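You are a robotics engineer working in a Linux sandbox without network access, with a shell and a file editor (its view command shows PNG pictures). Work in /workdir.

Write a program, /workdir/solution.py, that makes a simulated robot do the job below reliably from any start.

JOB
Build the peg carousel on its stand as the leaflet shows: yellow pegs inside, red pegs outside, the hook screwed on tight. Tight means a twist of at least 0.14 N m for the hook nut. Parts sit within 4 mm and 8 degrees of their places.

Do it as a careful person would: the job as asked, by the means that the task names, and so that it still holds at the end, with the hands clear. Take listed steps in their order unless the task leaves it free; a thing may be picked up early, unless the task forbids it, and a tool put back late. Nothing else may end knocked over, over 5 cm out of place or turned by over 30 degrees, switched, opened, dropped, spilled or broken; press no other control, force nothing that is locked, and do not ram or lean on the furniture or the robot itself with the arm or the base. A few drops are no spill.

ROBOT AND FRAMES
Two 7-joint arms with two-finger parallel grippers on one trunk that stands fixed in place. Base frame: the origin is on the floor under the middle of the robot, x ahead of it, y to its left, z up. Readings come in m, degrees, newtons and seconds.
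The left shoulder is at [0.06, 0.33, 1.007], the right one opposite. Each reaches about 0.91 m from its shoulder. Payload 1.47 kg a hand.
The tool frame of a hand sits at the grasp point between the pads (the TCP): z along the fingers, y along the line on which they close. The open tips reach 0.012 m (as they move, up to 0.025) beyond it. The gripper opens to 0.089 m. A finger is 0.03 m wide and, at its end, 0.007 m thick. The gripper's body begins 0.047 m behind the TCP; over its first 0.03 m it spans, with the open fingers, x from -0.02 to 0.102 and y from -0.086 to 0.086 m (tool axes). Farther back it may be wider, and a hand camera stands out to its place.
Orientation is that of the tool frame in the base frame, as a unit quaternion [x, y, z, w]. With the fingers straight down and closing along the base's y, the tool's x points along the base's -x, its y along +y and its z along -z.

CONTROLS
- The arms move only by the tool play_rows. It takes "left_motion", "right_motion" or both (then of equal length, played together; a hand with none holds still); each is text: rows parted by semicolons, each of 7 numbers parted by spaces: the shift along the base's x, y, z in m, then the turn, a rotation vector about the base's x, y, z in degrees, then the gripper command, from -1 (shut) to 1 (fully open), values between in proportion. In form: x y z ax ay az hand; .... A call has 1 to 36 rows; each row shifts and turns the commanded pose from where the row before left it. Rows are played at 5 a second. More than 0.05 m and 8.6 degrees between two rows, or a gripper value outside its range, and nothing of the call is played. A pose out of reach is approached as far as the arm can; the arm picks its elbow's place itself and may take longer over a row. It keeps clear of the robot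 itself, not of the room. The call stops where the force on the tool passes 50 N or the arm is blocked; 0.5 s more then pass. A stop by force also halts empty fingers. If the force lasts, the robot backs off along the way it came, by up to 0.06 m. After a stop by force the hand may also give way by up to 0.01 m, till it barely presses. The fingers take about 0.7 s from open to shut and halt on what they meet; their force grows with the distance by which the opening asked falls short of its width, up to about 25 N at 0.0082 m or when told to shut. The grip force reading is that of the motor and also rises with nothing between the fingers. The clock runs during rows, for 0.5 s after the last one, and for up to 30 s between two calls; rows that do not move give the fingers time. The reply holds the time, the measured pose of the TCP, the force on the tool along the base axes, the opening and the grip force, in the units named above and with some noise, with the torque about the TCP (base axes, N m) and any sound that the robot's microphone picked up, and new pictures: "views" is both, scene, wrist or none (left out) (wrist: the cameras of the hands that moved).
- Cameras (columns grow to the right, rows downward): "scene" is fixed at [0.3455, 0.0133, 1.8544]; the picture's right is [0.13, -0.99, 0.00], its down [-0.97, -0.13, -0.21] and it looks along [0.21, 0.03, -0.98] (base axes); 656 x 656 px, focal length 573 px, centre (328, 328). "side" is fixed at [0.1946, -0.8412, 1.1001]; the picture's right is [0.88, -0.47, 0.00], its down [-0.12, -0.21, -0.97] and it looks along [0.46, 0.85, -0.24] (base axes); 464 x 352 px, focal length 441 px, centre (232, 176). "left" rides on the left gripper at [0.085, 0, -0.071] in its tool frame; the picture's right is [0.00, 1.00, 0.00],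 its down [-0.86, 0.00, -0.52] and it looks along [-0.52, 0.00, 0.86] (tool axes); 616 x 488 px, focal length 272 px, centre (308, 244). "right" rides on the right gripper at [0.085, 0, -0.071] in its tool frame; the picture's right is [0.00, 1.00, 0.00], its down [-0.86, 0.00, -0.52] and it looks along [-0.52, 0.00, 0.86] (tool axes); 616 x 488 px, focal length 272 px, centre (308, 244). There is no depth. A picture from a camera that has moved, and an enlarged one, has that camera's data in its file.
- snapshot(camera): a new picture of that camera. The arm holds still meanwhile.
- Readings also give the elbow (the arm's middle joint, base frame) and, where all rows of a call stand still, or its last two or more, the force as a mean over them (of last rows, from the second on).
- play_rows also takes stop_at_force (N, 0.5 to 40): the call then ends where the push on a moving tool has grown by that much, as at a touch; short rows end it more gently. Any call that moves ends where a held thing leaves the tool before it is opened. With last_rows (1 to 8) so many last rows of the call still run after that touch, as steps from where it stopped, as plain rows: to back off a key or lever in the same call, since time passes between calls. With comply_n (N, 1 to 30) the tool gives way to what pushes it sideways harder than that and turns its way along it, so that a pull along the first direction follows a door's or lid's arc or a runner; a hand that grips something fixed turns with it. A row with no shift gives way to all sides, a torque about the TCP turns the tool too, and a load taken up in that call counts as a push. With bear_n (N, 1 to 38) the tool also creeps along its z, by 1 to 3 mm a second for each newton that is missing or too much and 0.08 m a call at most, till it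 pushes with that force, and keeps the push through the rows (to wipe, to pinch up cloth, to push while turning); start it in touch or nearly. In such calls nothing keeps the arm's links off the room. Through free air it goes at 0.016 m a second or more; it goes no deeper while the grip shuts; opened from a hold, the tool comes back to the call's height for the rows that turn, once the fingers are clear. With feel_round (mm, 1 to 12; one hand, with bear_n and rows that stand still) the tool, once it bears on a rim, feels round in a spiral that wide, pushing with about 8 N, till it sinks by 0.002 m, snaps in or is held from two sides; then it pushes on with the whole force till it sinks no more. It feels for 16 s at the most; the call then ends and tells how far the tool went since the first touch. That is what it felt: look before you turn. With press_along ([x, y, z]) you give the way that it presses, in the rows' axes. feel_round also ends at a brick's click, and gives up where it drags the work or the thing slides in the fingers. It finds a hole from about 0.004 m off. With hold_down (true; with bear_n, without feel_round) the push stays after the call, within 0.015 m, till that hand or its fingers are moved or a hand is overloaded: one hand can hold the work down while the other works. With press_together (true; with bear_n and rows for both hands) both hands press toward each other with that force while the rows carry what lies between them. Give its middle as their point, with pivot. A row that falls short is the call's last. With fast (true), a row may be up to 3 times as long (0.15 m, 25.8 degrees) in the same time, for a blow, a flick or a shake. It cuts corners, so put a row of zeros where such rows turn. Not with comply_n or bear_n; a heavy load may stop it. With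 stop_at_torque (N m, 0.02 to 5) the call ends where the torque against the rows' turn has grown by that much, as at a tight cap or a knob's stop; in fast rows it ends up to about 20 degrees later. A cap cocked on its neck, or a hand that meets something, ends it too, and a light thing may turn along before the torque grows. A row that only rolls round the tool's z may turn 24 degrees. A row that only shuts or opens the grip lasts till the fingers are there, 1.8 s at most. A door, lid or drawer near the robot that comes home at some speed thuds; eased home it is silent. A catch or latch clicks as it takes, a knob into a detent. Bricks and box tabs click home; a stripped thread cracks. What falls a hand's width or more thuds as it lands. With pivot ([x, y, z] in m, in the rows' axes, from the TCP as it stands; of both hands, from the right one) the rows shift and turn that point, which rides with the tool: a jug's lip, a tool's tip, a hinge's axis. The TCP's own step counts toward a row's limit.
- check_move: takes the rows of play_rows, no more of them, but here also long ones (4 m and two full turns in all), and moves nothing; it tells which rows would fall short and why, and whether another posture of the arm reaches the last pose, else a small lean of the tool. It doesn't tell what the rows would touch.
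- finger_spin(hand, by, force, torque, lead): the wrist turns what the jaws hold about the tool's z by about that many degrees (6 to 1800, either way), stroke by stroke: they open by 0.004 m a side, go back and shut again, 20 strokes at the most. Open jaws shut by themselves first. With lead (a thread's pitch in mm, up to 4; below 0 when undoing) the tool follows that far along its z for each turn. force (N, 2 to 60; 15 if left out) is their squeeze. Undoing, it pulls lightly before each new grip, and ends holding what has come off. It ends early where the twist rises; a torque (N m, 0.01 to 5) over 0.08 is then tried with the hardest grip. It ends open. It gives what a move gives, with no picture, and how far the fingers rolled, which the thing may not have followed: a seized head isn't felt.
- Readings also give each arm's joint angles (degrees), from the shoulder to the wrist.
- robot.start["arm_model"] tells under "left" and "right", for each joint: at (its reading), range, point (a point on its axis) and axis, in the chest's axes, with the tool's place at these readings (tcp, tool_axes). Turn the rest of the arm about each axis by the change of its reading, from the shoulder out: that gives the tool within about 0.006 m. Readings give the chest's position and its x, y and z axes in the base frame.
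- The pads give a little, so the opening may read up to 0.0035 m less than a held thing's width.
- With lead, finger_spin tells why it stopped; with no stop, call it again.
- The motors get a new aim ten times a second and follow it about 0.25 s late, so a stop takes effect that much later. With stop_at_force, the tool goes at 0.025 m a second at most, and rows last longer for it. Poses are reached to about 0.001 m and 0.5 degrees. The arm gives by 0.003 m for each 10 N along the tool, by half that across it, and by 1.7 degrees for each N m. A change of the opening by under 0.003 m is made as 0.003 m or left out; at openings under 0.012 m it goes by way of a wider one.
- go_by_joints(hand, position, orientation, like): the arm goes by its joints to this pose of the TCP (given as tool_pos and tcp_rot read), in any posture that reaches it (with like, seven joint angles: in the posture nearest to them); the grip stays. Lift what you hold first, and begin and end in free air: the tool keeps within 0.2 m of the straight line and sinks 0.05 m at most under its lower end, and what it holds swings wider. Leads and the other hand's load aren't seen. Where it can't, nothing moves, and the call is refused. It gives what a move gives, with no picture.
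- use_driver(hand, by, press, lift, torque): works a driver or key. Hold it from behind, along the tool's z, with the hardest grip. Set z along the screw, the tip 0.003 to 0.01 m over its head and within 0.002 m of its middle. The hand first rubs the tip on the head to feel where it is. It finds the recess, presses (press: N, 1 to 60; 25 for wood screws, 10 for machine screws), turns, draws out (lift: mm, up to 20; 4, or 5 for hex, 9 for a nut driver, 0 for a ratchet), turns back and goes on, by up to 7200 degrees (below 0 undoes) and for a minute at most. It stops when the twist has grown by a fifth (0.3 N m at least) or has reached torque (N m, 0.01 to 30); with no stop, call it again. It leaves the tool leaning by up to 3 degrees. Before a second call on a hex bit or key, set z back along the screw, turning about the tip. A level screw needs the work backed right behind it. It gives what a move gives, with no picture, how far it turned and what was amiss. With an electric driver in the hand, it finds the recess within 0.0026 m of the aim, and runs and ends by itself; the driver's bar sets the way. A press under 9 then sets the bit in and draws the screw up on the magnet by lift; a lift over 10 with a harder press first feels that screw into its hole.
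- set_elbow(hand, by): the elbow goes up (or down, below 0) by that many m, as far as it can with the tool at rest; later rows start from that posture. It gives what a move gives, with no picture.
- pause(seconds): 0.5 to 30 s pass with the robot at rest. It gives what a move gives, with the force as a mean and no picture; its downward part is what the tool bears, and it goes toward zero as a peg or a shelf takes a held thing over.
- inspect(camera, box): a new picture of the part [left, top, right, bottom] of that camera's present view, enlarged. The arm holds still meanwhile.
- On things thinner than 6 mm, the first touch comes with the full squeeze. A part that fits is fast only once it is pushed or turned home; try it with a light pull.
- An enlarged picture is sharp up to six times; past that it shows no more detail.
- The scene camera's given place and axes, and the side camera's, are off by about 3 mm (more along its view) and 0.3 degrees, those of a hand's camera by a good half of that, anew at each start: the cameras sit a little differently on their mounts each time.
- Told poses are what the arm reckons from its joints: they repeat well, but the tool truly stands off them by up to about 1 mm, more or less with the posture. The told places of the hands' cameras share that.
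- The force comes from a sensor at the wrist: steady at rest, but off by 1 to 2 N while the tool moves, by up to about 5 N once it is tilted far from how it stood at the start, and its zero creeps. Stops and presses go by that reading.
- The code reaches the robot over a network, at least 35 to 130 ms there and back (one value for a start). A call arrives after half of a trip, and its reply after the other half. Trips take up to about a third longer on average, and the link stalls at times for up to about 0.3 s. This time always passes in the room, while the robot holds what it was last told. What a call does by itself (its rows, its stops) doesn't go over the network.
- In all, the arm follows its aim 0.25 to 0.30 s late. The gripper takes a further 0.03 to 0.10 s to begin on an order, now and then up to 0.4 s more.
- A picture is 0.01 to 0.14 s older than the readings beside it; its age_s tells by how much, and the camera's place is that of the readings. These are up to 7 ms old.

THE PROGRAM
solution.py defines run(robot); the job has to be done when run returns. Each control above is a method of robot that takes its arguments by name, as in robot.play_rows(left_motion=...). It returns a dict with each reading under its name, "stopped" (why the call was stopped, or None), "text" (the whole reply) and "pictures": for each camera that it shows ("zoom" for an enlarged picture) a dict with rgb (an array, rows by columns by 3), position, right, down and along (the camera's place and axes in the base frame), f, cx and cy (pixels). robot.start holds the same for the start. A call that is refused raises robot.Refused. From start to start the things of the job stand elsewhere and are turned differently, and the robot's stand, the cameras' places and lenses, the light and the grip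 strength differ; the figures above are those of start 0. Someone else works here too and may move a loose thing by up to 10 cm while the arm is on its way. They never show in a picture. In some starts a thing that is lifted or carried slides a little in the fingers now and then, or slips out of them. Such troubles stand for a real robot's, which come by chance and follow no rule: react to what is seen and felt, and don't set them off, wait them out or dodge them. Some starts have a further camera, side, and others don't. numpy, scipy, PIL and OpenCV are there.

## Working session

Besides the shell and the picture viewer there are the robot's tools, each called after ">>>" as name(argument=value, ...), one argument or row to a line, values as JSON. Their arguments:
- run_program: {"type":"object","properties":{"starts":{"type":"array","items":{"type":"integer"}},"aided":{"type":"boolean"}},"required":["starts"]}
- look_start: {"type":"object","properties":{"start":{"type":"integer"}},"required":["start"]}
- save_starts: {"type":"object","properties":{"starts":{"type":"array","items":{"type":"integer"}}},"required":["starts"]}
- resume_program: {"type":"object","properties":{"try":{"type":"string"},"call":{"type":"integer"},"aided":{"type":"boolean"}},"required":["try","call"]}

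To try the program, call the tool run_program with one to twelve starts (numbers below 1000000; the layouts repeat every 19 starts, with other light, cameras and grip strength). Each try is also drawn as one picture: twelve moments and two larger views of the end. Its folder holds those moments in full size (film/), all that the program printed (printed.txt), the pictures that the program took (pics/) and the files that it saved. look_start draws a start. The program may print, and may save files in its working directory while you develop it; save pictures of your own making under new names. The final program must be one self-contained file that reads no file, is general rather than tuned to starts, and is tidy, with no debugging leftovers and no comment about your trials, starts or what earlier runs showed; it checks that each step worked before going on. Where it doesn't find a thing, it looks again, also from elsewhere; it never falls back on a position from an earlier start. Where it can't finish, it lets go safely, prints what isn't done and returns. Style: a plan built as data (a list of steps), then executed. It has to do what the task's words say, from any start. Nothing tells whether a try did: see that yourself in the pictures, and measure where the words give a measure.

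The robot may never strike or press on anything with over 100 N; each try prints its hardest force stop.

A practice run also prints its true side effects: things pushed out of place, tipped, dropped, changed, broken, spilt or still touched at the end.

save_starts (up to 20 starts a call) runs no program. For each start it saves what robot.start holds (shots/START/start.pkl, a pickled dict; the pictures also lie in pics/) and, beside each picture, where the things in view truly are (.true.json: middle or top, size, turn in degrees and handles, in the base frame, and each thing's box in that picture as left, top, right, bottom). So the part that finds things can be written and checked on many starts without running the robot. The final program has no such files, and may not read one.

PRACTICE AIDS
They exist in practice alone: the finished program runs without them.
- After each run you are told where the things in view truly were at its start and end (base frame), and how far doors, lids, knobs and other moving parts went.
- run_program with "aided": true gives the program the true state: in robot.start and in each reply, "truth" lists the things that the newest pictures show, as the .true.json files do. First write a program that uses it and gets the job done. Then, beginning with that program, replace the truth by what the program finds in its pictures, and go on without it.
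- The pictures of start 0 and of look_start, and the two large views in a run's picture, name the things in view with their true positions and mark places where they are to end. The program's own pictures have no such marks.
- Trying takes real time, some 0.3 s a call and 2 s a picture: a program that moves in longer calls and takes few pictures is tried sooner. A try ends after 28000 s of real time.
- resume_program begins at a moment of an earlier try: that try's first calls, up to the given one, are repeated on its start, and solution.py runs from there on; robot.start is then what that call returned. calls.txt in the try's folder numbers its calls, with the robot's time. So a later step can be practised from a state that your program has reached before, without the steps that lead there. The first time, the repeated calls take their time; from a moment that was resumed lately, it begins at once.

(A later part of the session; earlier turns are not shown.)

```bash
cd /workdir && sed -n 340,660p src/80_job.py; cat src/90_run.py
```

```text
                counter = [] if seat.kind is ARMS else [self.arm_end(self.arm_seats.index(seat.host) + 3)]
                proud = self.check(self.press(push, (seat.part, carry(seat.pose, seat.kind.crown)), *counter), seat)
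        if proud > HOME + MM:
            raise Setback(f"a {seat.kind.name} does not go home")
        seat.part.pose, seat.home = pose(turn(heading(seat.part.pose[:, 0])), seat.pose[:3, 3]), True

    def level(self):
        """Looks how the carousel sits on its stand and, while it is tipped, presses its high side down.

        The play of the arms in their slots can pass for a slight tilt, so two views have to agree.
        """
        if not all(seat.part for seat in self.arm_seats):
            return
        views = []
        for azimuth, hand in itertools.product((150, 110, 180), self.hands):
            hub = self.hub.part.pose
            views += hand.camera.look(self.spokes) if self.watch(hand, hub[:3, 3], azimuth, 45, 0.3) else []
            found = self.sight_carousel(views)
            if found is not None and lean(found[:3, 2]) < LEVEL:
                return self.follow(self.hub.part, found)
            if found is not None and len(views) > 1:
                self.follow(self.hub.part, pose(found[:3, :3], hub[:3, 3]))
                highest = np.argmax([(found @ slot)[2, 3] for slot in SLOTS])
                self.press(PUSHES[0], self.arm_end(highest), self.arm_end(highest + 3))
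                views = []
        raise Setback("the carousel does not sit level on its stand")

    def start_thread(self, hand, seat, goal):
        """Turns the hook onto the stud and tries it with a light pull; tells whether it holds."""
        start = hand.tool
        touch = raised(goal, self.lower(hand, goal, seat.kind.entry - 6 * MM, 1.2 * MM))
        angles = np.arange(0, ROLL - hand.chain.roll(hand.reading("joint angles")), 7.5)
        path = [touch @ pose(turn(-angle)) @ inverse(hand.grip) for angle in angles]
        hand.play(path[:np.append(hand.reaches(path, 0), False).argmin()], bear_n=3, stop_at_torque=0.15)
        if self.comes_along(hand):
            return True
        hand.move(raised(hand.tool, (start - hand.tool)[2, 3]))
        self.go(hand, start)
        return False

    def comes_along(self, hand):
        """Whether the carousel rises with the hook when that is lifted a little; if so, it is set back."""
        low, before = hand.tool, self.glance(hand)
        for _ in range(4):
            if (hand.tool - low)[2, 3] < 3 * MM:
                hand.play([raised(hand.tool, d * MM) for d in (1, 2, 3)])
        if self.moved_share(before, self.glance(hand), raised(self.hub.part.pose, (hand.tool - low)[2, 3])) < 0.3:
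            return False
        self.lower(hand, low @ hand.grip, -MM, 1.2 * MM)
        return True

    def tighten(self):
        """Screws the hook down by its ring, half a turn at a time, until it takes the full twist."""
        seat = self.groups["the stud"][0]
        if seat.home:
            return
        hook, nominal = seat.part, next(grip for grip in HOOKS.grips if seating_cost(HOOKS, grip) == 0)
        above = pose(facing(0), hook.pose[:3, 3] + UP * inverse(nominal.pose)[2, 3])
        hand = min(self.hands, key=lambda hand: hand.chain.solve(above[None], 0)[1][0])
        base = hand.chain.roll(hand.chain.solve(above[None], 0)[0][0])

        def at(roll):
            return pose(facing(base - roll), hook.pose[:3, 3] + UP * inverse(nominal.pose)[2, 3])

        def ring_roll(least):
            return (base - heading(hook.pose[:, 0]) - least) % 180 + least

        self.retire(hand.other)
        self.go(hand, hand.drawn_in(raised(at(ring_roll(-ROLL)), 0.03)), RING_PLAY * MM)
        self.check(hand, seat)
        hook.pose = pose(turn(heading(hook.pose[:, 0])), hook.pose[:3, 3])
        roll = ring_roll(-ROLL - 10)
        self.go(hand, hand.drawn_in(raised(at(roll), 0.03)), RING_PLAY * MM)
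        hand.move(at(roll), step=0.012, stop_at_force=8)
        for _ in range(20):
            zero = hand.reading("torque")[2]
            hand.play([], 0.0)
            if not 5 * MM < hand.reading("opening") < 11 * MM:
                hand.release(RING_PLAY)
                hand.withdraw(UP)
                raise Setback("the fingers have missed the hook's ring")
            tight = self.stroke(hand, at, roll, zero)
            turned = (base - heading(hand.tool[:, 0]) - roll + 20) % 360 - 20
            log("   stroke", round(roll), round(turned), hand.reading("contact_force"), hand.reading("torque"))
            hook.pose = raised(hook.pose, -PITCH * turned / 360) @ pose(turn(-turned))
            hand.release(RING_PLAY)
            if tight:
                break
            roll += turned - 180
            hand.play([at(angle) for angle in np.linspace(roll + 180, roll, 10)] + [at(roll)])
        hand.withdraw(UP)
        if self.check(hand, seat) > 4 * MM or not tight:
            raise Setback("the hook does not come down tight")
        seat.home = True

    def stroke(self, hand, at, roll, zero):
        """Turns the gripped hook from this roll of the wrist as far as it goes; tells whether it came tight."""
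        first, last = roll, STROKE_END

        def threaded(angle):
            return raised(at(angle), -PITCH * (angle - first) / 360)

        while roll < last - 10:
            angles = np.linspace(roll, last, 2 + int((last - roll) / 7.6))[1:]
            if not hand.play([threaded(angle) for angle in angles], stop_at_torque=0.1):
                return False
            roll += (heading(at(roll)[:, 0]) - heading(hand.tool[:, 0]) + 20) % 360 - 20
            for _ in range(10):
                roll += 1
                hand.play([hand.tool @ pose(turn(1))])
                log("   twist", hand.reading("torque")[2] - zero)
                if hand.reading("torque")[2] - zero > TWIST:
                    return True
        return False

    def set_in(self, hand, hold):
        seat, part = hold.station.target, hand.load
        twin = inverse(seat.pose) @ raised(hold.station.pose, -seat.kind.slack)
        height = seat.kind.entry + 0.007
        if seat.kind is HOOKS:  # held by its ring, it can slide a long way without falling
            self.go(hand, hand.drawn_in(raised(seat.pose @ twin, height + 0.035) @ inverse(hand.grip)))
            self.look_at_load(hand)
        self.go(hand, raised(seat.pose @ twin, height + 0.002) @ inverse(hand.grip))
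        for attempt, aside in enumerate(TRIES):
            if attempt == 1:
                with suppress(Setback):
                    self.measure_from_aside(hand)
            goal = shifted(self.line_up(hand, seat, twin, height), seat.pose[:3, :2] @ aside)
            hand.home_in(raised(goal, seat.kind.entry + 3 * MM) @ inverse(hand.grip))
            if {ARMS: self.insert, HOOKS: self.start_thread}.get(seat.kind, self.hang)(hand, seat, goal):
                break
        else:
            raise Setback(f"the {part.kind.name} does not go into its place")
        seat.part = part
        self.let_go(hand, hold)
        if seat.kind is not HOOKS:
            self.settle(hand, seat)

    def sight_seated(self, hand, seat):
        """Measures a part in its seat, as the hand's camera has both; tells whether it is seen to be there."""
        part, host = seat.part, seat.host.part
        views = hand.camera.look(np.vstack([part.corners, host.outline]), 0.008)
        seen = self.sight(host, views, [])
        place, play = (seen.pose @ seat.offset, 0.5 * MM) if seen.sure else (seat.pose, 1.5 * MM)
        fits = [fit(part.kind.shape, part.kind.colour, pose(part.pose[:3, :3], place[:3, 3] + UP * height * MM), views, self.others(part),
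                    WIDE[3 + seen.sure:], stiffness((play, play, 4 * MM), 2), doubt=0.1 * MM) for height in (0, 5, 10, 15)]
        best = max(fits, key=lambda f: f.score)
        beside, _, askew = seat.misfit(best.pose, place)
        log("   check", part.kind.name, [round(f.score, 2) for f in fits], best.expected, "beside %.1f proud %.1f askew %.1f" % (beside * 1e3, _ * 1e3, askew))
        shot("check")
        if best.score < 0.4 or best.expected < 20 or beside > 5 * MM or askew > 12:
            return False
        part.pose = seat.pose @ inverse(place) @ best.pose
        return True

    def check(self, hand, seat):
        """Makes sure that a part is in its seat, if need be from other sides; returns how far it stands proud."""
        part, nearest = seat.part, self.rig.hands["left" if seat.pose[1, 3] > 0 else "right"]
        if hand and self.sight_seated(hand, seat):
            return seat.misfit(part.pose)[1]
        self.level()
        for looker, azimuth in ((nearest, 130), (nearest, 60), (nearest.other, 150)):
            if self.watch(looker, part.middle, azimuth, 55, 0.2) and self.sight_seated(looker, seat):
                return seat.misfit(part.pose)[1]
        seat.part, seat.home = None, False
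        self.lose(part)
        raise Setback(f"the {part.kind.name} is not in its place")

    def set_down(self, hand, hold, anyhow=False):
        """Lowers the held part onto its station and lets go; after an early touch, only if it has to be put down anyhow."""
        part, above = hand.load, raised(hold.station.pose, 0.04)
        self.go(hand, above @ inverse(hand.grip))
        with suppress(Setback):
            self.look_at_load(hand)
        hand.move(above @ inverse(hand.grip))
        if self.lower(hand, hold.station.pose, -1.5 * MM, 3 * MM) > 6 * MM and not anyhow:
            self.missed.append(part.middle)
            hand.withdraw(UP)
            raise Setback(f"something lies where the {part.kind.name} was to be set down")
        self.let_go(hand, hold)
        self.loose.append(part)
        if not self.refit(part, hand.camera.look(part.corners), (4, 3, 2, 1, 0, 0, 0), prior=stiffness(2 * MM, 3)):
            self.lose(part)

    def put_away(self, hand):
        """Sets the held part down on the mat: upright if it nearly is, else with the fingers pointing down."""
        part, grip = hand.load, hand.present_grip
        attitudes = [turn(heading(part.pose[:, 0]))] * bool(lean(part.pose[:3, 2]) < 40)
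        for attitude in attitudes + [facing(0, pitch) @ hand.grip[:3, :3] for pitch in (0, 25)]:
            for hold in best_holds(self.parking_stations(part, [hand], attitude, grip), 1):
                return self.set_down(hand, hold, anyhow=True)
        spot = min(self.bare_spots(part), key=lambda option: option[1] - side_of(hand.name) * 5 * option[0][1])[0]
        self.go(hand, hand.drawn_in(pose(facing(0), spot + UP * 0.17)))
        hand.play([raised(hand.tool, -d) for d in np.arange(0.005, 0.17, 0.005)], stop_at_force=4)
        hand.release(grip.width + 14)
        self.lose(part)
        hand.withdraw(UP)

    def park(self, part):
        """Moves a loose part out of the way; tells whether there was a way to."""
        places = self.parking_stations(part, self.hands, part.pose[:3, :3])
        for knack in KNACKS:
            if transfer := direct_transfer(self.pick_stations([part], *knack), places):
                self.set_down(self.pick(transfer.pick), transfer.place)
                if part not in self.loose:
                    self.survey()
                return True
        return False

    def shadowed(self, part):
        """Whether the finished carousel would keep the hands from the part, also once the hook has dragged it round."""
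        if np.linalg.norm((part.middle - self.bench.hub[:3, 3])[:2]) > 0.25:
            return False
        yaws = (0,) if self.groups["the stud"][0].home else (0, -STAND_PLAY - heading(self.hub.part.pose[:3, 0] @ self.bench.hub[:3, :3]))
        finished = self.bench.clutter([(seat.kind.shape, self.about_hub(yaw) @ seat.pose) for seat in self.seats for yaw in yaws])
        with_it, without = (best_holds(self.pick_stations([part], clutter=clutter), 1) for clutter in (finished, self.bench.clutter()))
        return bool(without) and (not with_it or with_it[0].cost > without[0].cost + 1.0)

    def make_room(self):
        waiting = [part for part in self.loose if self.shadowed(part)]
        for part in waiting * 2:
            if self.shadowed(part):
                self.park(part)

    def balancing(self, group):
        """The group's free seats whose filling leaves the carousel lopsided by one part at the most."""
        ways = {seat: units((seat.pose - self.bench.hub)[:2, 3]) for seat in self.groups[group]}
        weight = sum(way for seat, way in ways.items() if seat.part)
        tilts = {seat: np.linalg.norm(weight + way) for seat, way in ways.items() if not seat.part}
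        return [seat for seat, tilt in tilts.items() if tilt < max(1.2, min(tilts.values()) + 0.1)]

    def free(self, kind):
        """Moves a part of the kind, or else a neighbour of one, to where there is more room."""
        own = [part for part in self.loose if part.kind is kind]
        near = [part for part in self.loose if part not in own and own
                and cKDTree(part.outline).query(np.vstack([other.outline for other in own]))[0].min() < 0.05]
        if not any(map(self.park, sorted(own + near, key=lambda part: CHANCE.random() + 0.7 * (part in near)))):
            raise Setback(f"no {kind.name} is within reach")

    def fill(self, group):
        """Brings a part into each seat of the group, after a look at where the loose parts lie by now."""
        if not all(seat.part for seat in self.groups[group]):
            self.survey()
            self.make_room()
        for seat in self.groups[group]:
            if seat.part and not seat.home and seat.kind is not HOOKS:
                self.settle(None, seat)
        moved = 0
        while seats := [seat for seat in self.groups[group] if not seat.part]:
            transfer = self.plan(self.balancing(group)) or self.plan(seats)
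            if transfer:
                hand = self.pick(transfer.pick)
                for step in transfer.passes:
                    hand = self.hand_over(hand, step)
                self.set_in(hand, transfer.place)
                self.setbacks = 0
            elif (moved := moved + 1) > 4:
                raise Setback(f"no {seats[0].kind.name} can be brought to {group}")
            else:
                self.free(seats[0].kind)

    def look_over(self):
        """With the hands clear, makes sure from above that every part is in its place."""
        for hand in self.hands:
            self.retire(hand)
        views = self.rig.scene.look(self.spokes)
        for seat in self.seats:
            seat.part.pose = pose(seat.part.pose[:3, :3], seat.pose[:3, 3])
            if not self.refit(seat.part, views, (5, 4, 3, 2, 1, 0, 0, 0), prior=stiffness(MM, (0.3, 0.3, 2))):
                seat.home = self.check(None, seat) < 3.5 * MM
        for hand in self.hands:
            self.retire(hand)
        if not all(seat.home for seat in self.seats):
            raise Setback("a part has come loose")

    def strays(self):
        """How far the play of its arm has taken each outer peg to the left of its place, as last seen."""
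        centre = np.mean([seat.part.pose[:3, 3] for seat in self.arm_seats], axis=0)
        lefts = {hole: (hole.part.pose[:3, 3] - centre) @ hole.host.pose[:3, 1] for hole in self.groups["the outer holes"]}
        log("   strays", np.round(1e3 * (np.array(list(lefts.values())) - np.mean(list(lefts.values()))), 1), np.mean(list(lefts.values())))
        return {hole: left - np.mean(list(lefts.values())) for hole, left in lefts.items()}

    def swing_back(self, hole, stray):
        """Takes the arm of an outer hole loosely by its end and moves that back by the stray."""
        arm, clutter = hole.host.part, self.clutter(hole.host.part, hole.part)
        grips = [grip for grip in ARMS.grips if grip.family[:2] == ((100, 0, 6), Y)]
        for hold in best_holds([Station(hand, arm, arm.pose, clutter, 0, grips) for hand in self.hands], 1):
            hand = hold.hand
            log("   swing back", show(hold))
            self.go(hand, shifted(hold.tool, hold.back * hold.far), hold.opening * MM)
            seen = self.sight(arm, hand.camera.look(arm.outline, 0.008), [])
            shot("swing")
            if seen.sure:
                tool = shifted(hold.tool, ((seen.pose - hold.station.pose) @ hole.offset)[:3, 3])
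                hand.move(shifted(tool, hold.back * 0.04), tool, step=0.008)
                hand.home_in(tool)
                hand.play([], (hold.grip.width + 0.3) * MM)
                log("   closed", hand.reading("opening"), hand.reading("contact_force"), tw(tool, hand.tool))
                hand.home_in(shifted(tool, -stray * arm.pose[:3, 1]))
                log("   moved", hand.reading("opening"), hand.reading("contact_force"), tw(tool, hand.tool))
                self.let_go(hand, hold)

    def finish(self):
        """Looks the carousel over and straightens the arms that have an outer peg near the limit of its place."""
        for limit in STRAYS:
            self.level()
            self.look_over()
            hole, stray = max(self.strays().items(), key=lambda item: abs(item[1]))
            if abs(stray) < limit:
                return
            with suppress(Setback):
                self.swing_back(hole, stray)
        raise Setback("an arm does not stay straight")

    def empty_hands(self):
        """Sets down whatever is held and takes the hands away."""
        for hand in sorted(self.hands, key=lambda hand: hand.load is not None):
            if hand.load:
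                self.put_away(hand)
            self.retire(hand)


# ---------------------------------------------------------------- the plan

PLAN = [
    ("find the hub on its stand", Job.find_bench),
    ("set three arms into every other slot", Job.fill, "every other slot"),
    ("set three arms into the slots between", Job.fill, "the slots between"),
    ("start the hook on the stud", Job.fill, "the stud"),
    ("screw the hook tight", Job.tighten),
    ("see that the carousel sits level", Job.level),
    ("press the yellow pegs into the inner holes", Job.fill, "the inner holes"),
    ("press the red pegs into the outer holes", Job.fill, "the outer holes"),
    ("look the carousel over and straighten its arms", Job.finish),
]
SETBACKS_IN_A_ROW, SETBACKS_IN_ALL = 8, 40


def run(robot):
    """Works through the plan. After a setback of any kind it goes through it again, and the steps skip what is done."""
    job, reached = Job(robot), 0
    for _ in range(SETBACKS_IN_ALL):
        try:
            job.empty_hands()
            job.level()
            for number, (_, step, *arguments) in enumerate(PLAN):
                step(job, *arguments)
                reached = max(reached, number + 1)
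            print("The carousel is built.")
            return
        except Exception as setback:
            print(f"Setback: {setback}.")
            job.setbacks += 1
            if job.setbacks >= SETBACKS_IN_A_ROW:
                break
    with suppress(Exception):
        job.empty_hands()
    print("Not done: " + "; ".join(name for name, *_ in PLAN[reached:]) + ".")
```

```bash
cd /workdir && cat src/70_site.py src/40_clutter.py src/60_bench.py
```

```text
# ---------------------------------------------------------------- what is where

class Site:
    """The robot at the bench, with what it knows of the loose parts and of the carousel so far."""

    def __init__(self, robot):
        self.rig = Rig(robot)
        self.hands = list(self.rig.hands.values())
        self.bench, self.loose, self.missed, self.doubted = None, [], self.rig.missed, []
        self.surveys = self.setbacks = 0
        self.hub = Seat(HUBS, None, np.eye(4))
        self.arm_seats = arms = [Seat(ARMS, self.hub, slot) for slot in SLOTS]
        self.groups = {"every other slot": arms[::2], "the slots between": arms[1::2],
                       "the stud": [Seat(HOOKS, self.hub, pose(None, (0, 0, 0.012)))],
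                       "the inner holes": [Seat(YELLOW_PEGS, arm, pose(None, (0.054, 0, 0.012))) for arm in arms],
                       "the outer holes": [Seat(RED_PEGS, arm, pose(None, (0.100, 0, 0.012))) for arm in arms]}
        self.seats = [seat for group in self.groups.values() for seat in group]

    @property
    def parts(self):
        return self.loose + [seat.part for seat in self.seats if seat.part]

    @property
    def spokes(self):
        """Points that span the carousel's arms."""
        return carry(self.bench.hub, prism(circle(130, 12), [12]) * MM)

    def others(self, *parts):
        """All known bodies but these parts."""
        left_out = [part.kind.shape for part in parts if part.kind is HUBS]
        return [body for body in self.bench.bodies if body[0] not in left_out] + [p.body for p in self.parts if p not in parts]

    def clutter(self, *without):
        return Clutter(self.others(*without), self.bench.ground)

    def airspace(self, hand):
        """What a travelling hand keeps clear of: also the other hand and any part that is not where it was."""
        load = [hand.other.load.body] if hand.other.load else []
        return Clutter(self.others() + hand.other.bodies + load, self.bench.above_loose)

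    def go(self, hand, goal, opening=None):
        """Travels to the goal; where no straight way suits the arm, by way of its rest."""
        if hand.route(goal, self.airspace(hand)) is None:
            self.retire(hand)
            above = raised(goal, max(0, self.bench.mat[2, 3] + 0.27 - goal[2, 3]))
            if hand.route(goal, self.airspace(hand)) is None and np.isfinite(hand.chain.solve(above[None], 3)[1][0]):
                hand.swing(above)
        hand.travel(goal, self.airspace(hand), opening)

    def retire(self, hand):
        """Takes a hand to its rest, where it hides nothing and is in nobody's way."""
        if np.linalg.norm(hand.tool[:3, 3] - hand.rest[:3, 3]) < 0.01:
            return
        if self.bench and hand.route(hand.rest, self.airspace(hand)):
            hand.travel(hand.rest, self.airspace(hand))
        elif self.bench:
            hand.move(raised(hand.tool, max(0.0, self.bench.mat[2, 3] + 0.27 - hand.tool[2, 3])))
        if abs(hand.reading("joint angles") - hand.chain.solve(hand.rest[None])[0][0]).max() > 25 and not hand.swing(hand.rest):
            hand.move(pose(hand.tool[:3, :3], blend(hand.tool, hand.rest, 0.5)[:3, 3]))
            hand.swing(hand.rest)

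    def watch(self, hand, target, azimuth, elevation, distance):
        """Brings the hand's camera to look at the target; tells whether it could."""
        self.retire(hand.other)
        goal = hand.vantage(target, way(side_of(hand.name) * azimuth, elevation), distance, self.airspace(hand))
        if goal is not None:
            with suppress(Setback):
                self.go(hand, goal, FULL_OPENING)
                return True
        return False

    def find_bench(self):
        """Finds the hub and the mat, and on them and on the finger pads how the cameras sit."""
        if self.hub.part:
            return
        cameras = [self.rig.scene, *(hand.camera for hand in self.hands)]
        for camera in cameras:
            camera.mount.offset = np.eye(4)
        for camera in cameras[:1] + cameras:
            view = camera.take(camera.whole().centre, 1)
            hub, likeness = spot(HUB_FACE, "light", view, (0.62, 0, 0.82), (0.25, 0.35), range(0, 60, 6))
            if likeness > 0.55:
                break
        else:
            raise Setback("the hub is not in sight")
        mat = spot(BARE_MAT, "mat", view, hub[:3, 3] - UP * HUB_HEIGHT, (0.1, 0.1), np.arange(-6, 7, 1.5))[0]
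        self.bench = Bench(hub, mat)
        wide, close = [view], self.rig.scene.look(carry(hub, HUB.corners))
        for hand, (azimuth, elevation, distance) in itertools.product(self.hands, ((170, 62, 0.33), (110, 55, 0.19))):
            if self.watch(hand, hub[:3, 3], azimuth - 15 * (self.setbacks % 3), elevation, distance):
                wide.append(hand.camera.take(hand.camera.whole().centre, 1))
                close += hand.camera.look(carry(hub, HUB.corners), 0.004)
        for view in wide[::-1]:
            view.balance(self.bench.grid(range(-150, 151, 20), range(-420, 421, 20)))
        self.bench = measured_bench(self.bench, close, wide, [view for view in wide if view.mount is not cameras[0].mount])
        self.hub.part = Part(HUBS, self.bench.hub)

    def refit(self, part, views, reaches=(2, 1, 0, 0), **options):
        """Measures a known part anew; tells whether the views bear it out."""
        found = fit(part.kind.shape, part.kind.colour, part.pose, views, self.others(part), reaches, **options)
        part.score = found.score
        if found.score > 0.4:
            part.pose = found.pose
        return found.score > 0.4

    def about_hub(self, degrees):
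        axis = pose(None, self.bench.hub[:3, 3])
        return axis @ pose(turn(degrees)) @ inverse(axis)

    def follow(self, part, found):
        """Notes how the carousel has turned on its stand, or shifted by more than a camera errs, from one part of it."""
        shift = (found - part.pose)[:3, 3] * (1, 1, 0)
        shift *= part.kind is HUBS and np.linalg.norm(shift) > 3 * MM
        moved = shifted(self.about_hub(heading(found[:3, 0] @ part.pose[:3, :3])), shift)
        self.bench = Bench(shifted(self.bench.hub, shift), self.bench.mat)
        for seat in (self.hub, *self.seats):
            if seat.part:
                seat.part.pose = moved @ seat.part.pose

    def sight(self, host, views, loads):
        """The fit of the hub or of one of its arms; if it is sure, the carousel is taken to be where it shows it."""
        prior, fits = stiffness(1.5 * MM, (0.7, 1, 2) if host.kind is ARMS else (0.2, 0.2, 2)), []
        for wide, yaw in itertools.product(((), (7, 5, 4)), (0, 2.5, -2.5, 5, -5)):
            fits.append(fit(host.kind.shape, host.kind.colour, self.about_hub(yaw) @ host.pose, views,
                            self.others(host) + loads, (*wide, 3, 2, 1, 0, 0, 0), prior, doubt=0.1 * MM))
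            if fits[-1].score > 0.75 or fits[-1].expected < 35:
                break
        best = max(fits, key=lambda f: f.score)
        log("   host", [round(f.score, 2) for f in fits], best.expected, tw(host.pose, best.pose))
        if best.sure:
            self.follow(host, best.pose)
        return best

    def tipped(self, toward, degrees):
        """The hub's pose when the carousel has tipped toward a point, over the rim on which it stands."""
        hub = self.hub.part.pose
        out = unit((toward - hub[:3, 3]) * (1, 1, 0))
        rim = pose(None, hub[:3, 3] + 0.02 * out - 0.035 * UP)
        return rim @ pose(spin(np.cross(UP, out) * np.radians(degrees))) @ inverse(rim) @ hub

    def sight_carousel(self, views):
        """The hub's pose as the views have its six arms, fitted as one, if they show them."""
        hub, others = self.hub.part.pose, self.others(*(seat.part for seat in self.arm_seats))
        guesses = [self.about_hub(yaw) @ hub for yaw in (0, -4, 4)] + [self.tipped(seat.pose[:3, 3], 6) for seat in self.arm_seats]
        fits = [fit(STAR, "blue", T, views, others, (10, 7, 5, 4, 3, 2, 1, 1, 0, 0), stiffness(3 * MM, 3), doubt=0.1 * MM) for T in guesses]
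        best = max(fits, key=lambda f: f.merit)
        log("   star", [round(f.score, 2) for f in fits], best.expected, tw(self.hub.part.pose, best.pose))
        _FITS.append((STAR, best, others)); shot("star")
        return best.pose if best.score > 0.25 and best.expected > 300 else None

    def glance(self, hand):
        """A picture of the carousel past the hand's load."""
        view = hand.camera.look(self.spokes)[0]
        view.blockers.append(hand.load.body)
        return view

    def moved_share(self, before, after, moved):
        """How much of the way to another pose of its hub the carousel has gone between two glances; NaN if unseen."""
        hub, seated = self.hub.part.pose, [seat.part for seat in self.seats if seat.part]
        points = np.vstack([visible_edges(*part.body, before, self.others(part), 2)[0] for part in seated])
        points = (points[:, None] + np.vstack([np.eye(3), -np.eye(3)]) * MM).reshape(-1, 3)
        shares = np.linspace(0, 1, 5)
        places = [carry(blend(hub, moved, share) @ inverse(hub), points) for share in shares]
        seen = after.shows(places[0]) & after.shows(places[-1])
        if seen.sum() < 100:
            return np.nan

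        def colours(view, at):
            return sample(cv2.GaussianBlur(view.rgb, (0, 0), 1.5), view.project(at[seen])[0][None])

        unlike = [abs(colours(after, at) - colours(before, points)).mean() for at in places]
        log("   unlike", np.round(unlike, 1), seen.sum())
        return shares[np.argmin(unlike)]

    def lacking(self, kind):
        return kind.count - sum(part.kind is kind for part in self.parts)

    def look_around(self, point):
        """Pictures of the table about a point, from three sides."""
        hand = self.rig.hands["left" if point[1] > 0 else "right"]
        ring = carry(pose(None, point), box(range(-240, 241, 30), range(-270, 271, 30), (0, 60)) * MM)
        ring = ring[self.bench.over_table(ring) & ~self.bench.by_leaflet(ring)]
        views = []
        for azimuth, elevation in ((100, 50), (175, 62), (-100, 50)):
            if self.watch(hand, point, azimuth + 25 * ((self.surveys + 1) % 3 - 1), elevation, 0.36):
                views += hand.camera.look(ring, tiles=2)
        return views

    def survey(self):
        """Checks the known loose parts from above, and looks around until all the others are found."""
        for hand in self.hands:
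            self.retire(hand)
        above = self.rig.scene.look(self.bench.grid(range(-207, 231, 40), range(-510, 511, 40), (-9, 60)), tiles=3)
        steady = stiffness(0.5 * MM, 0.5)
        for part in list(self.loose):
            seen = fit(part.kind.shape, part.kind.colour, part.pose, above, self.others(part), (2, 1, 0, 0), steady)
            if seen.expected > 15 and seen.score < 0.45:
                self.lose(part)
        halves, ends = list(self.bench.grid([0], (270, -270))), list(self.bench.grid((-90, 90), (100, -100)))
        missed = [np.r_[point[:2].clip(halves[1][:2] - 0.13, halves[0][:2] + 0.13), halves[0][2]] for point in self.missed]
        views = list(above)
        for points in (missed[:2], halves, None, ends[:2], ends[2:]):
            doubtful = [part for part in self.loose if part.score < SURE]
            if not doubtful and not any(map(self.lacking, KINDS)):
                break
            points = [part.middle for part in doubtful[:2]] if points is None else points
            views += [view for point in points for view in self.look_around(point)]
            if points:
                self.search(views)
        self.missed.clear()
        self.surveys += 1
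        if any(map(self.lacking, KINDS)) and self.setbacks < 2:
            raise Setback("not all the parts are in sight")

    def search(self, views):
        """Finds the lacking parts in the views: first in the seats at which one went missing, then anywhere."""
        self.loose = [part for part in self.loose if part.score >= SURE]
        for seat in self.seats:
            if not seat.part and self.lacking(seat.kind) and any(np.linalg.norm(point - seat.pose[:3, 3]) < 0.06 for point in self.missed):
                best = best_fit(seat.kind, [raised(seat.pose @ twin, 4 * MM) for twin in seat.kind.twins], views, self.others())
                log("   in seat?", seat.kind.name, round(best.score, 2), best.expected, np.round(seat.misfit(best.pose), 3))
                if best.sure and seat.holds(best.pose):
                    seat.part = Part(seat.kind, best.pose, best.score)
        found = []
        for kind in filter(self.lacking, KINDS):
            found += find_parts(kind, views, self.bench, self.others())[:self.lacking(kind)]
            self.loose += [part for part in found if part.kind is kind]
        for part in found:
            self.refit(part, views)
        for part, seat in itertools.product(found, self.seats):
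            if seat.kind is part.kind and not seat.part and seat.holds(part.pose):
                seat.part = part
                self.loose.remove(part)

    def lose(self, part):
        """Forgets where a part is, but not where to look for it first."""
        self.missed.append(part.middle)
        self.loose = [other for other in self.loose if other is not part]


# ---------------------------------------------------------------- keeping clear

class Clutter:
    """Bodies to keep clear of, as (shape, pose), and the ground as a function of points."""

    def __init__(self, bodies, ground):
        self.bodies, self.ground = list(bodies), ground
        points = np.vstack([carry(T, shape.cloud) for shape, T in bodies] or [np.zeros((0, 3))])
        self.points = points[np.argsort(points[:, 2])].astype(np.float32)
        self.heights = self.points[:, 2].copy()

    def plus(self, *bodies):
        return Clutter(self.bodies + list(bodies), self.ground)

    @cached_property
    def berths(self):
        """The heads of the upright pegs, which topple at the lightest touch, with some room over them."""
        return Clutter([(BERTH, T) for shape, T in self.bodies if shape is PEG and lean(T[:3, 2]) < 10], None)

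    def headroom(self, shape, T):
        """How far the shape at pose T is above the ground."""
        corners = carry(T, shape.corners)
        return (corners[:, 2] - self.ground(corners)).min()

    def spacing(self, shape, T, most):
        """The least distance between the shape at pose T and the bodies, told up to the given amount."""
        corners = carry(T, shape.corners)
        low, high = corners.min(0) - max(most, 0), corners.max(0) + max(most, 0)
        near = self.points[slice(*np.searchsorted(self.heights, np.float32([low[2], high[2]])))]
        near = near[(near[:, 0] > low[0]) & (near[:, 0] < high[0]) & (near[:, 1] > low[1]) & (near[:, 1] < high[1])]
        return min(most, shape.distance(within(T, near)).min()) if len(near) else most

    def hidden(self, eye, points):
        """Which points the bodies hide from the eye."""
        return np.min([shape.first_hit(within(T, eye), within(T, points)) for shape, T in self.bodies], axis=0) < 1

    def gap(self, shape, T, most=0.02):
        return self.spacing(shape, T, min(most, self.headroom(shape, T)))


def sweep(A, B, turns=0, step=0.02, degrees=4.0):
    """Tool poses on the straight way from A to B, rolling by so many extra turns about the tool's z."""
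    across = np.cross(A[:3, 2], B[:3, 2])
    swing = units(across) * np.arctan2(np.linalg.norm(across), A[:3, 2] @ B[:3, 2])
    rest = (spin(swing) @ A[:3, :3]).T @ B[:3, :3]
    roll = heading(rest[:, 0]) + 360 * turns
    shift = B[:3, 3] - A[:3, 3]
    count = 1 + int(max(np.linalg.norm(shift) / step, np.hypot(roll, np.degrees(np.linalg.norm(swing))) / degrees))
    return [pose(spin(swing * s) @ A[:3, :3] @ turn(roll * s), A[:3, 3] + shift * s) for s in np.arange(1, count + 1) / count]


def eased(path):
    """Rows along a finely sampled path: two samples a row, but slower at both ends."""
    last = len(path) - 1
    count = int(np.ceil(last / 2)) + 2
    speeds = np.minimum(1, np.minimum(np.arange(count) + 0.7, np.arange(count)[::-1] + 0.35) / 2)
    places = np.cumsum(speeds) / speeds.sum() * last
    while np.diff(places, prepend=0).max() > 2.1:
        speeds = np.insert(speeds, len(speeds) // 2, speeds.max())
        places = np.cumsum(speeds) / speeds.sum() * last
    index = np.minimum(places.astype(int), last - 1)
    return [blend(path[k], path[k + 1], at - k) for k, at in zip(index, places)]


# ---------------------------------------------------------------- the work place

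SURE = 0.6
LOOSE_LAYER = 0.065


def way(azimuth, elevation):
    return turn(azimuth, -elevation)[:, 0]


def side_of(name):
    return 1 if name == "left" else -1


class Bench:
    """What stands fixed: the hub on its stand, and the mat with the racks on it and the leaflet behind it."""

    def __init__(self, hub, mat):
        self.hub, self.mat = hub, mat
        self.bodies = [(HUB, hub), (RACKS, mat), (MAT, mat), (LEAFLET, mat)]

    def grid(self, xs, ys, zs=(0,)):
        """Points given in mm from the middle of the mat's top."""
        return carry(self.mat, box(xs, ys, zs) * MM)

    def ground(self, points):
        on_mat = (abs(within(self.mat, points)[:, :2]) < MAT_HALF + MM).all(1)
        return self.mat[2, 3] - MAT_THICK * ~on_mat

    def by_leaflet(self, points):
        """Which points are at the leaflet or behind it."""
        x, y, z = np.moveaxis(within(self.mat, points), -1, 0)
        return (x > 0.172 + 0.45 * z) & (abs(y) < 0.215)

    def over_table(self, points):
        x, y, _ = np.moveaxis(within(self.mat, points), -1, 0)
        return (x > TABLE[0, 0]) & (x < TABLE[-1, 0]) & (abs(y) < TABLE[-1, 1])

    def above_loose(self, points):
        """The top of the layer in which loose parts may stand."""
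        return self.ground(points) + LOOSE_LAYER

    def clutter(self, bodies=()):
        return Clutter(self.bodies + list(bodies), self.ground)


def pad_mark(view):
    """Where the open finger pads are, and where a hand camera's view has them."""
    tool, blockers, view.blockers = view.told @ inverse(HAND_CAMERA), view.blockers, ()
    seen = fit(PADS, "black", tool, [view], reaches=(5, 4, 3, 2, 2, 1, 0, 0), prior=stiffness(0.01, 0.05), doubt=1e-5)
    view.blockers = blockers
    return view, tool[:3, 3], seen.pose[:3, 3]


def measured_bench(rough, hub_views, mat_views, pad_views):
    """The bench as all the views have it, once the cameras' mounts are made to agree on it."""
    level, hub, mat = stiffness(0.03, (0.03, 0.03, 10)), rough.hub, rough.mat

    def own_guess(view):
        return spot(HUB_FACE, "light", view, hub[:3, 3], (0.025, 0.025), heading(hub[:, 0]) + np.arange(-4, 5, 2), MM)[0]

    hub_fit = fit(HUB, "light", hub, hub_views, (), (3, 2, 1, 0, 0), level, doubt=8 * MM, guess=own_guess)
    hub_fit.sightings = [s for s in hub_fit.sightings if s.matched > SURE * s.expected]
    if len({s.view.mount for s in hub_fit.sightings}) < 3:
        raise Setback("the cameras do not agree on the hub")
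    calibrate([hub_fit], map(pad_mark, pad_views))
    for reaches, doubt in (((14, 10, 7, 5, 3, 2, 1, 0, 0), 4 * MM), ((2, 1, 0, 0), None)):
        hub_fit = fit(HUB, "light", hub_fit.pose, [s.view for s in hub_fit.sightings], (), (2, 1, 0, 0), level, doubt=doubt)
        mat = pose(mat[:3, :3], (*mat[:2, 3], hub_fit.pose[2, 3] - HUB_HEIGHT))
        mat_fit = fit(MAT, "mat", mat, mat_views, (), reaches, level, stride=2, doubt=doubt)
        mat_fit.sightings = [s for s in mat_fit.sightings if s.matched > 0.4 * s.expected]
        calibrate([hub_fit, mat_fit], map(pad_mark, pad_views))
        hub, mat = hub_fit.pose, mat_fit.pose
    if min(hub_fit.score, mat_fit.score) < SURE:
        raise Setback("the hub and the mat do not look as they should")
    return Bench(pose(turn(heading(hub[:, 0])), hub[:3, 3]), pose(turn(heading(mat[:, 0])), (*mat[:2, 3], hub[2, 3] - HUB_HEIGHT)))
```

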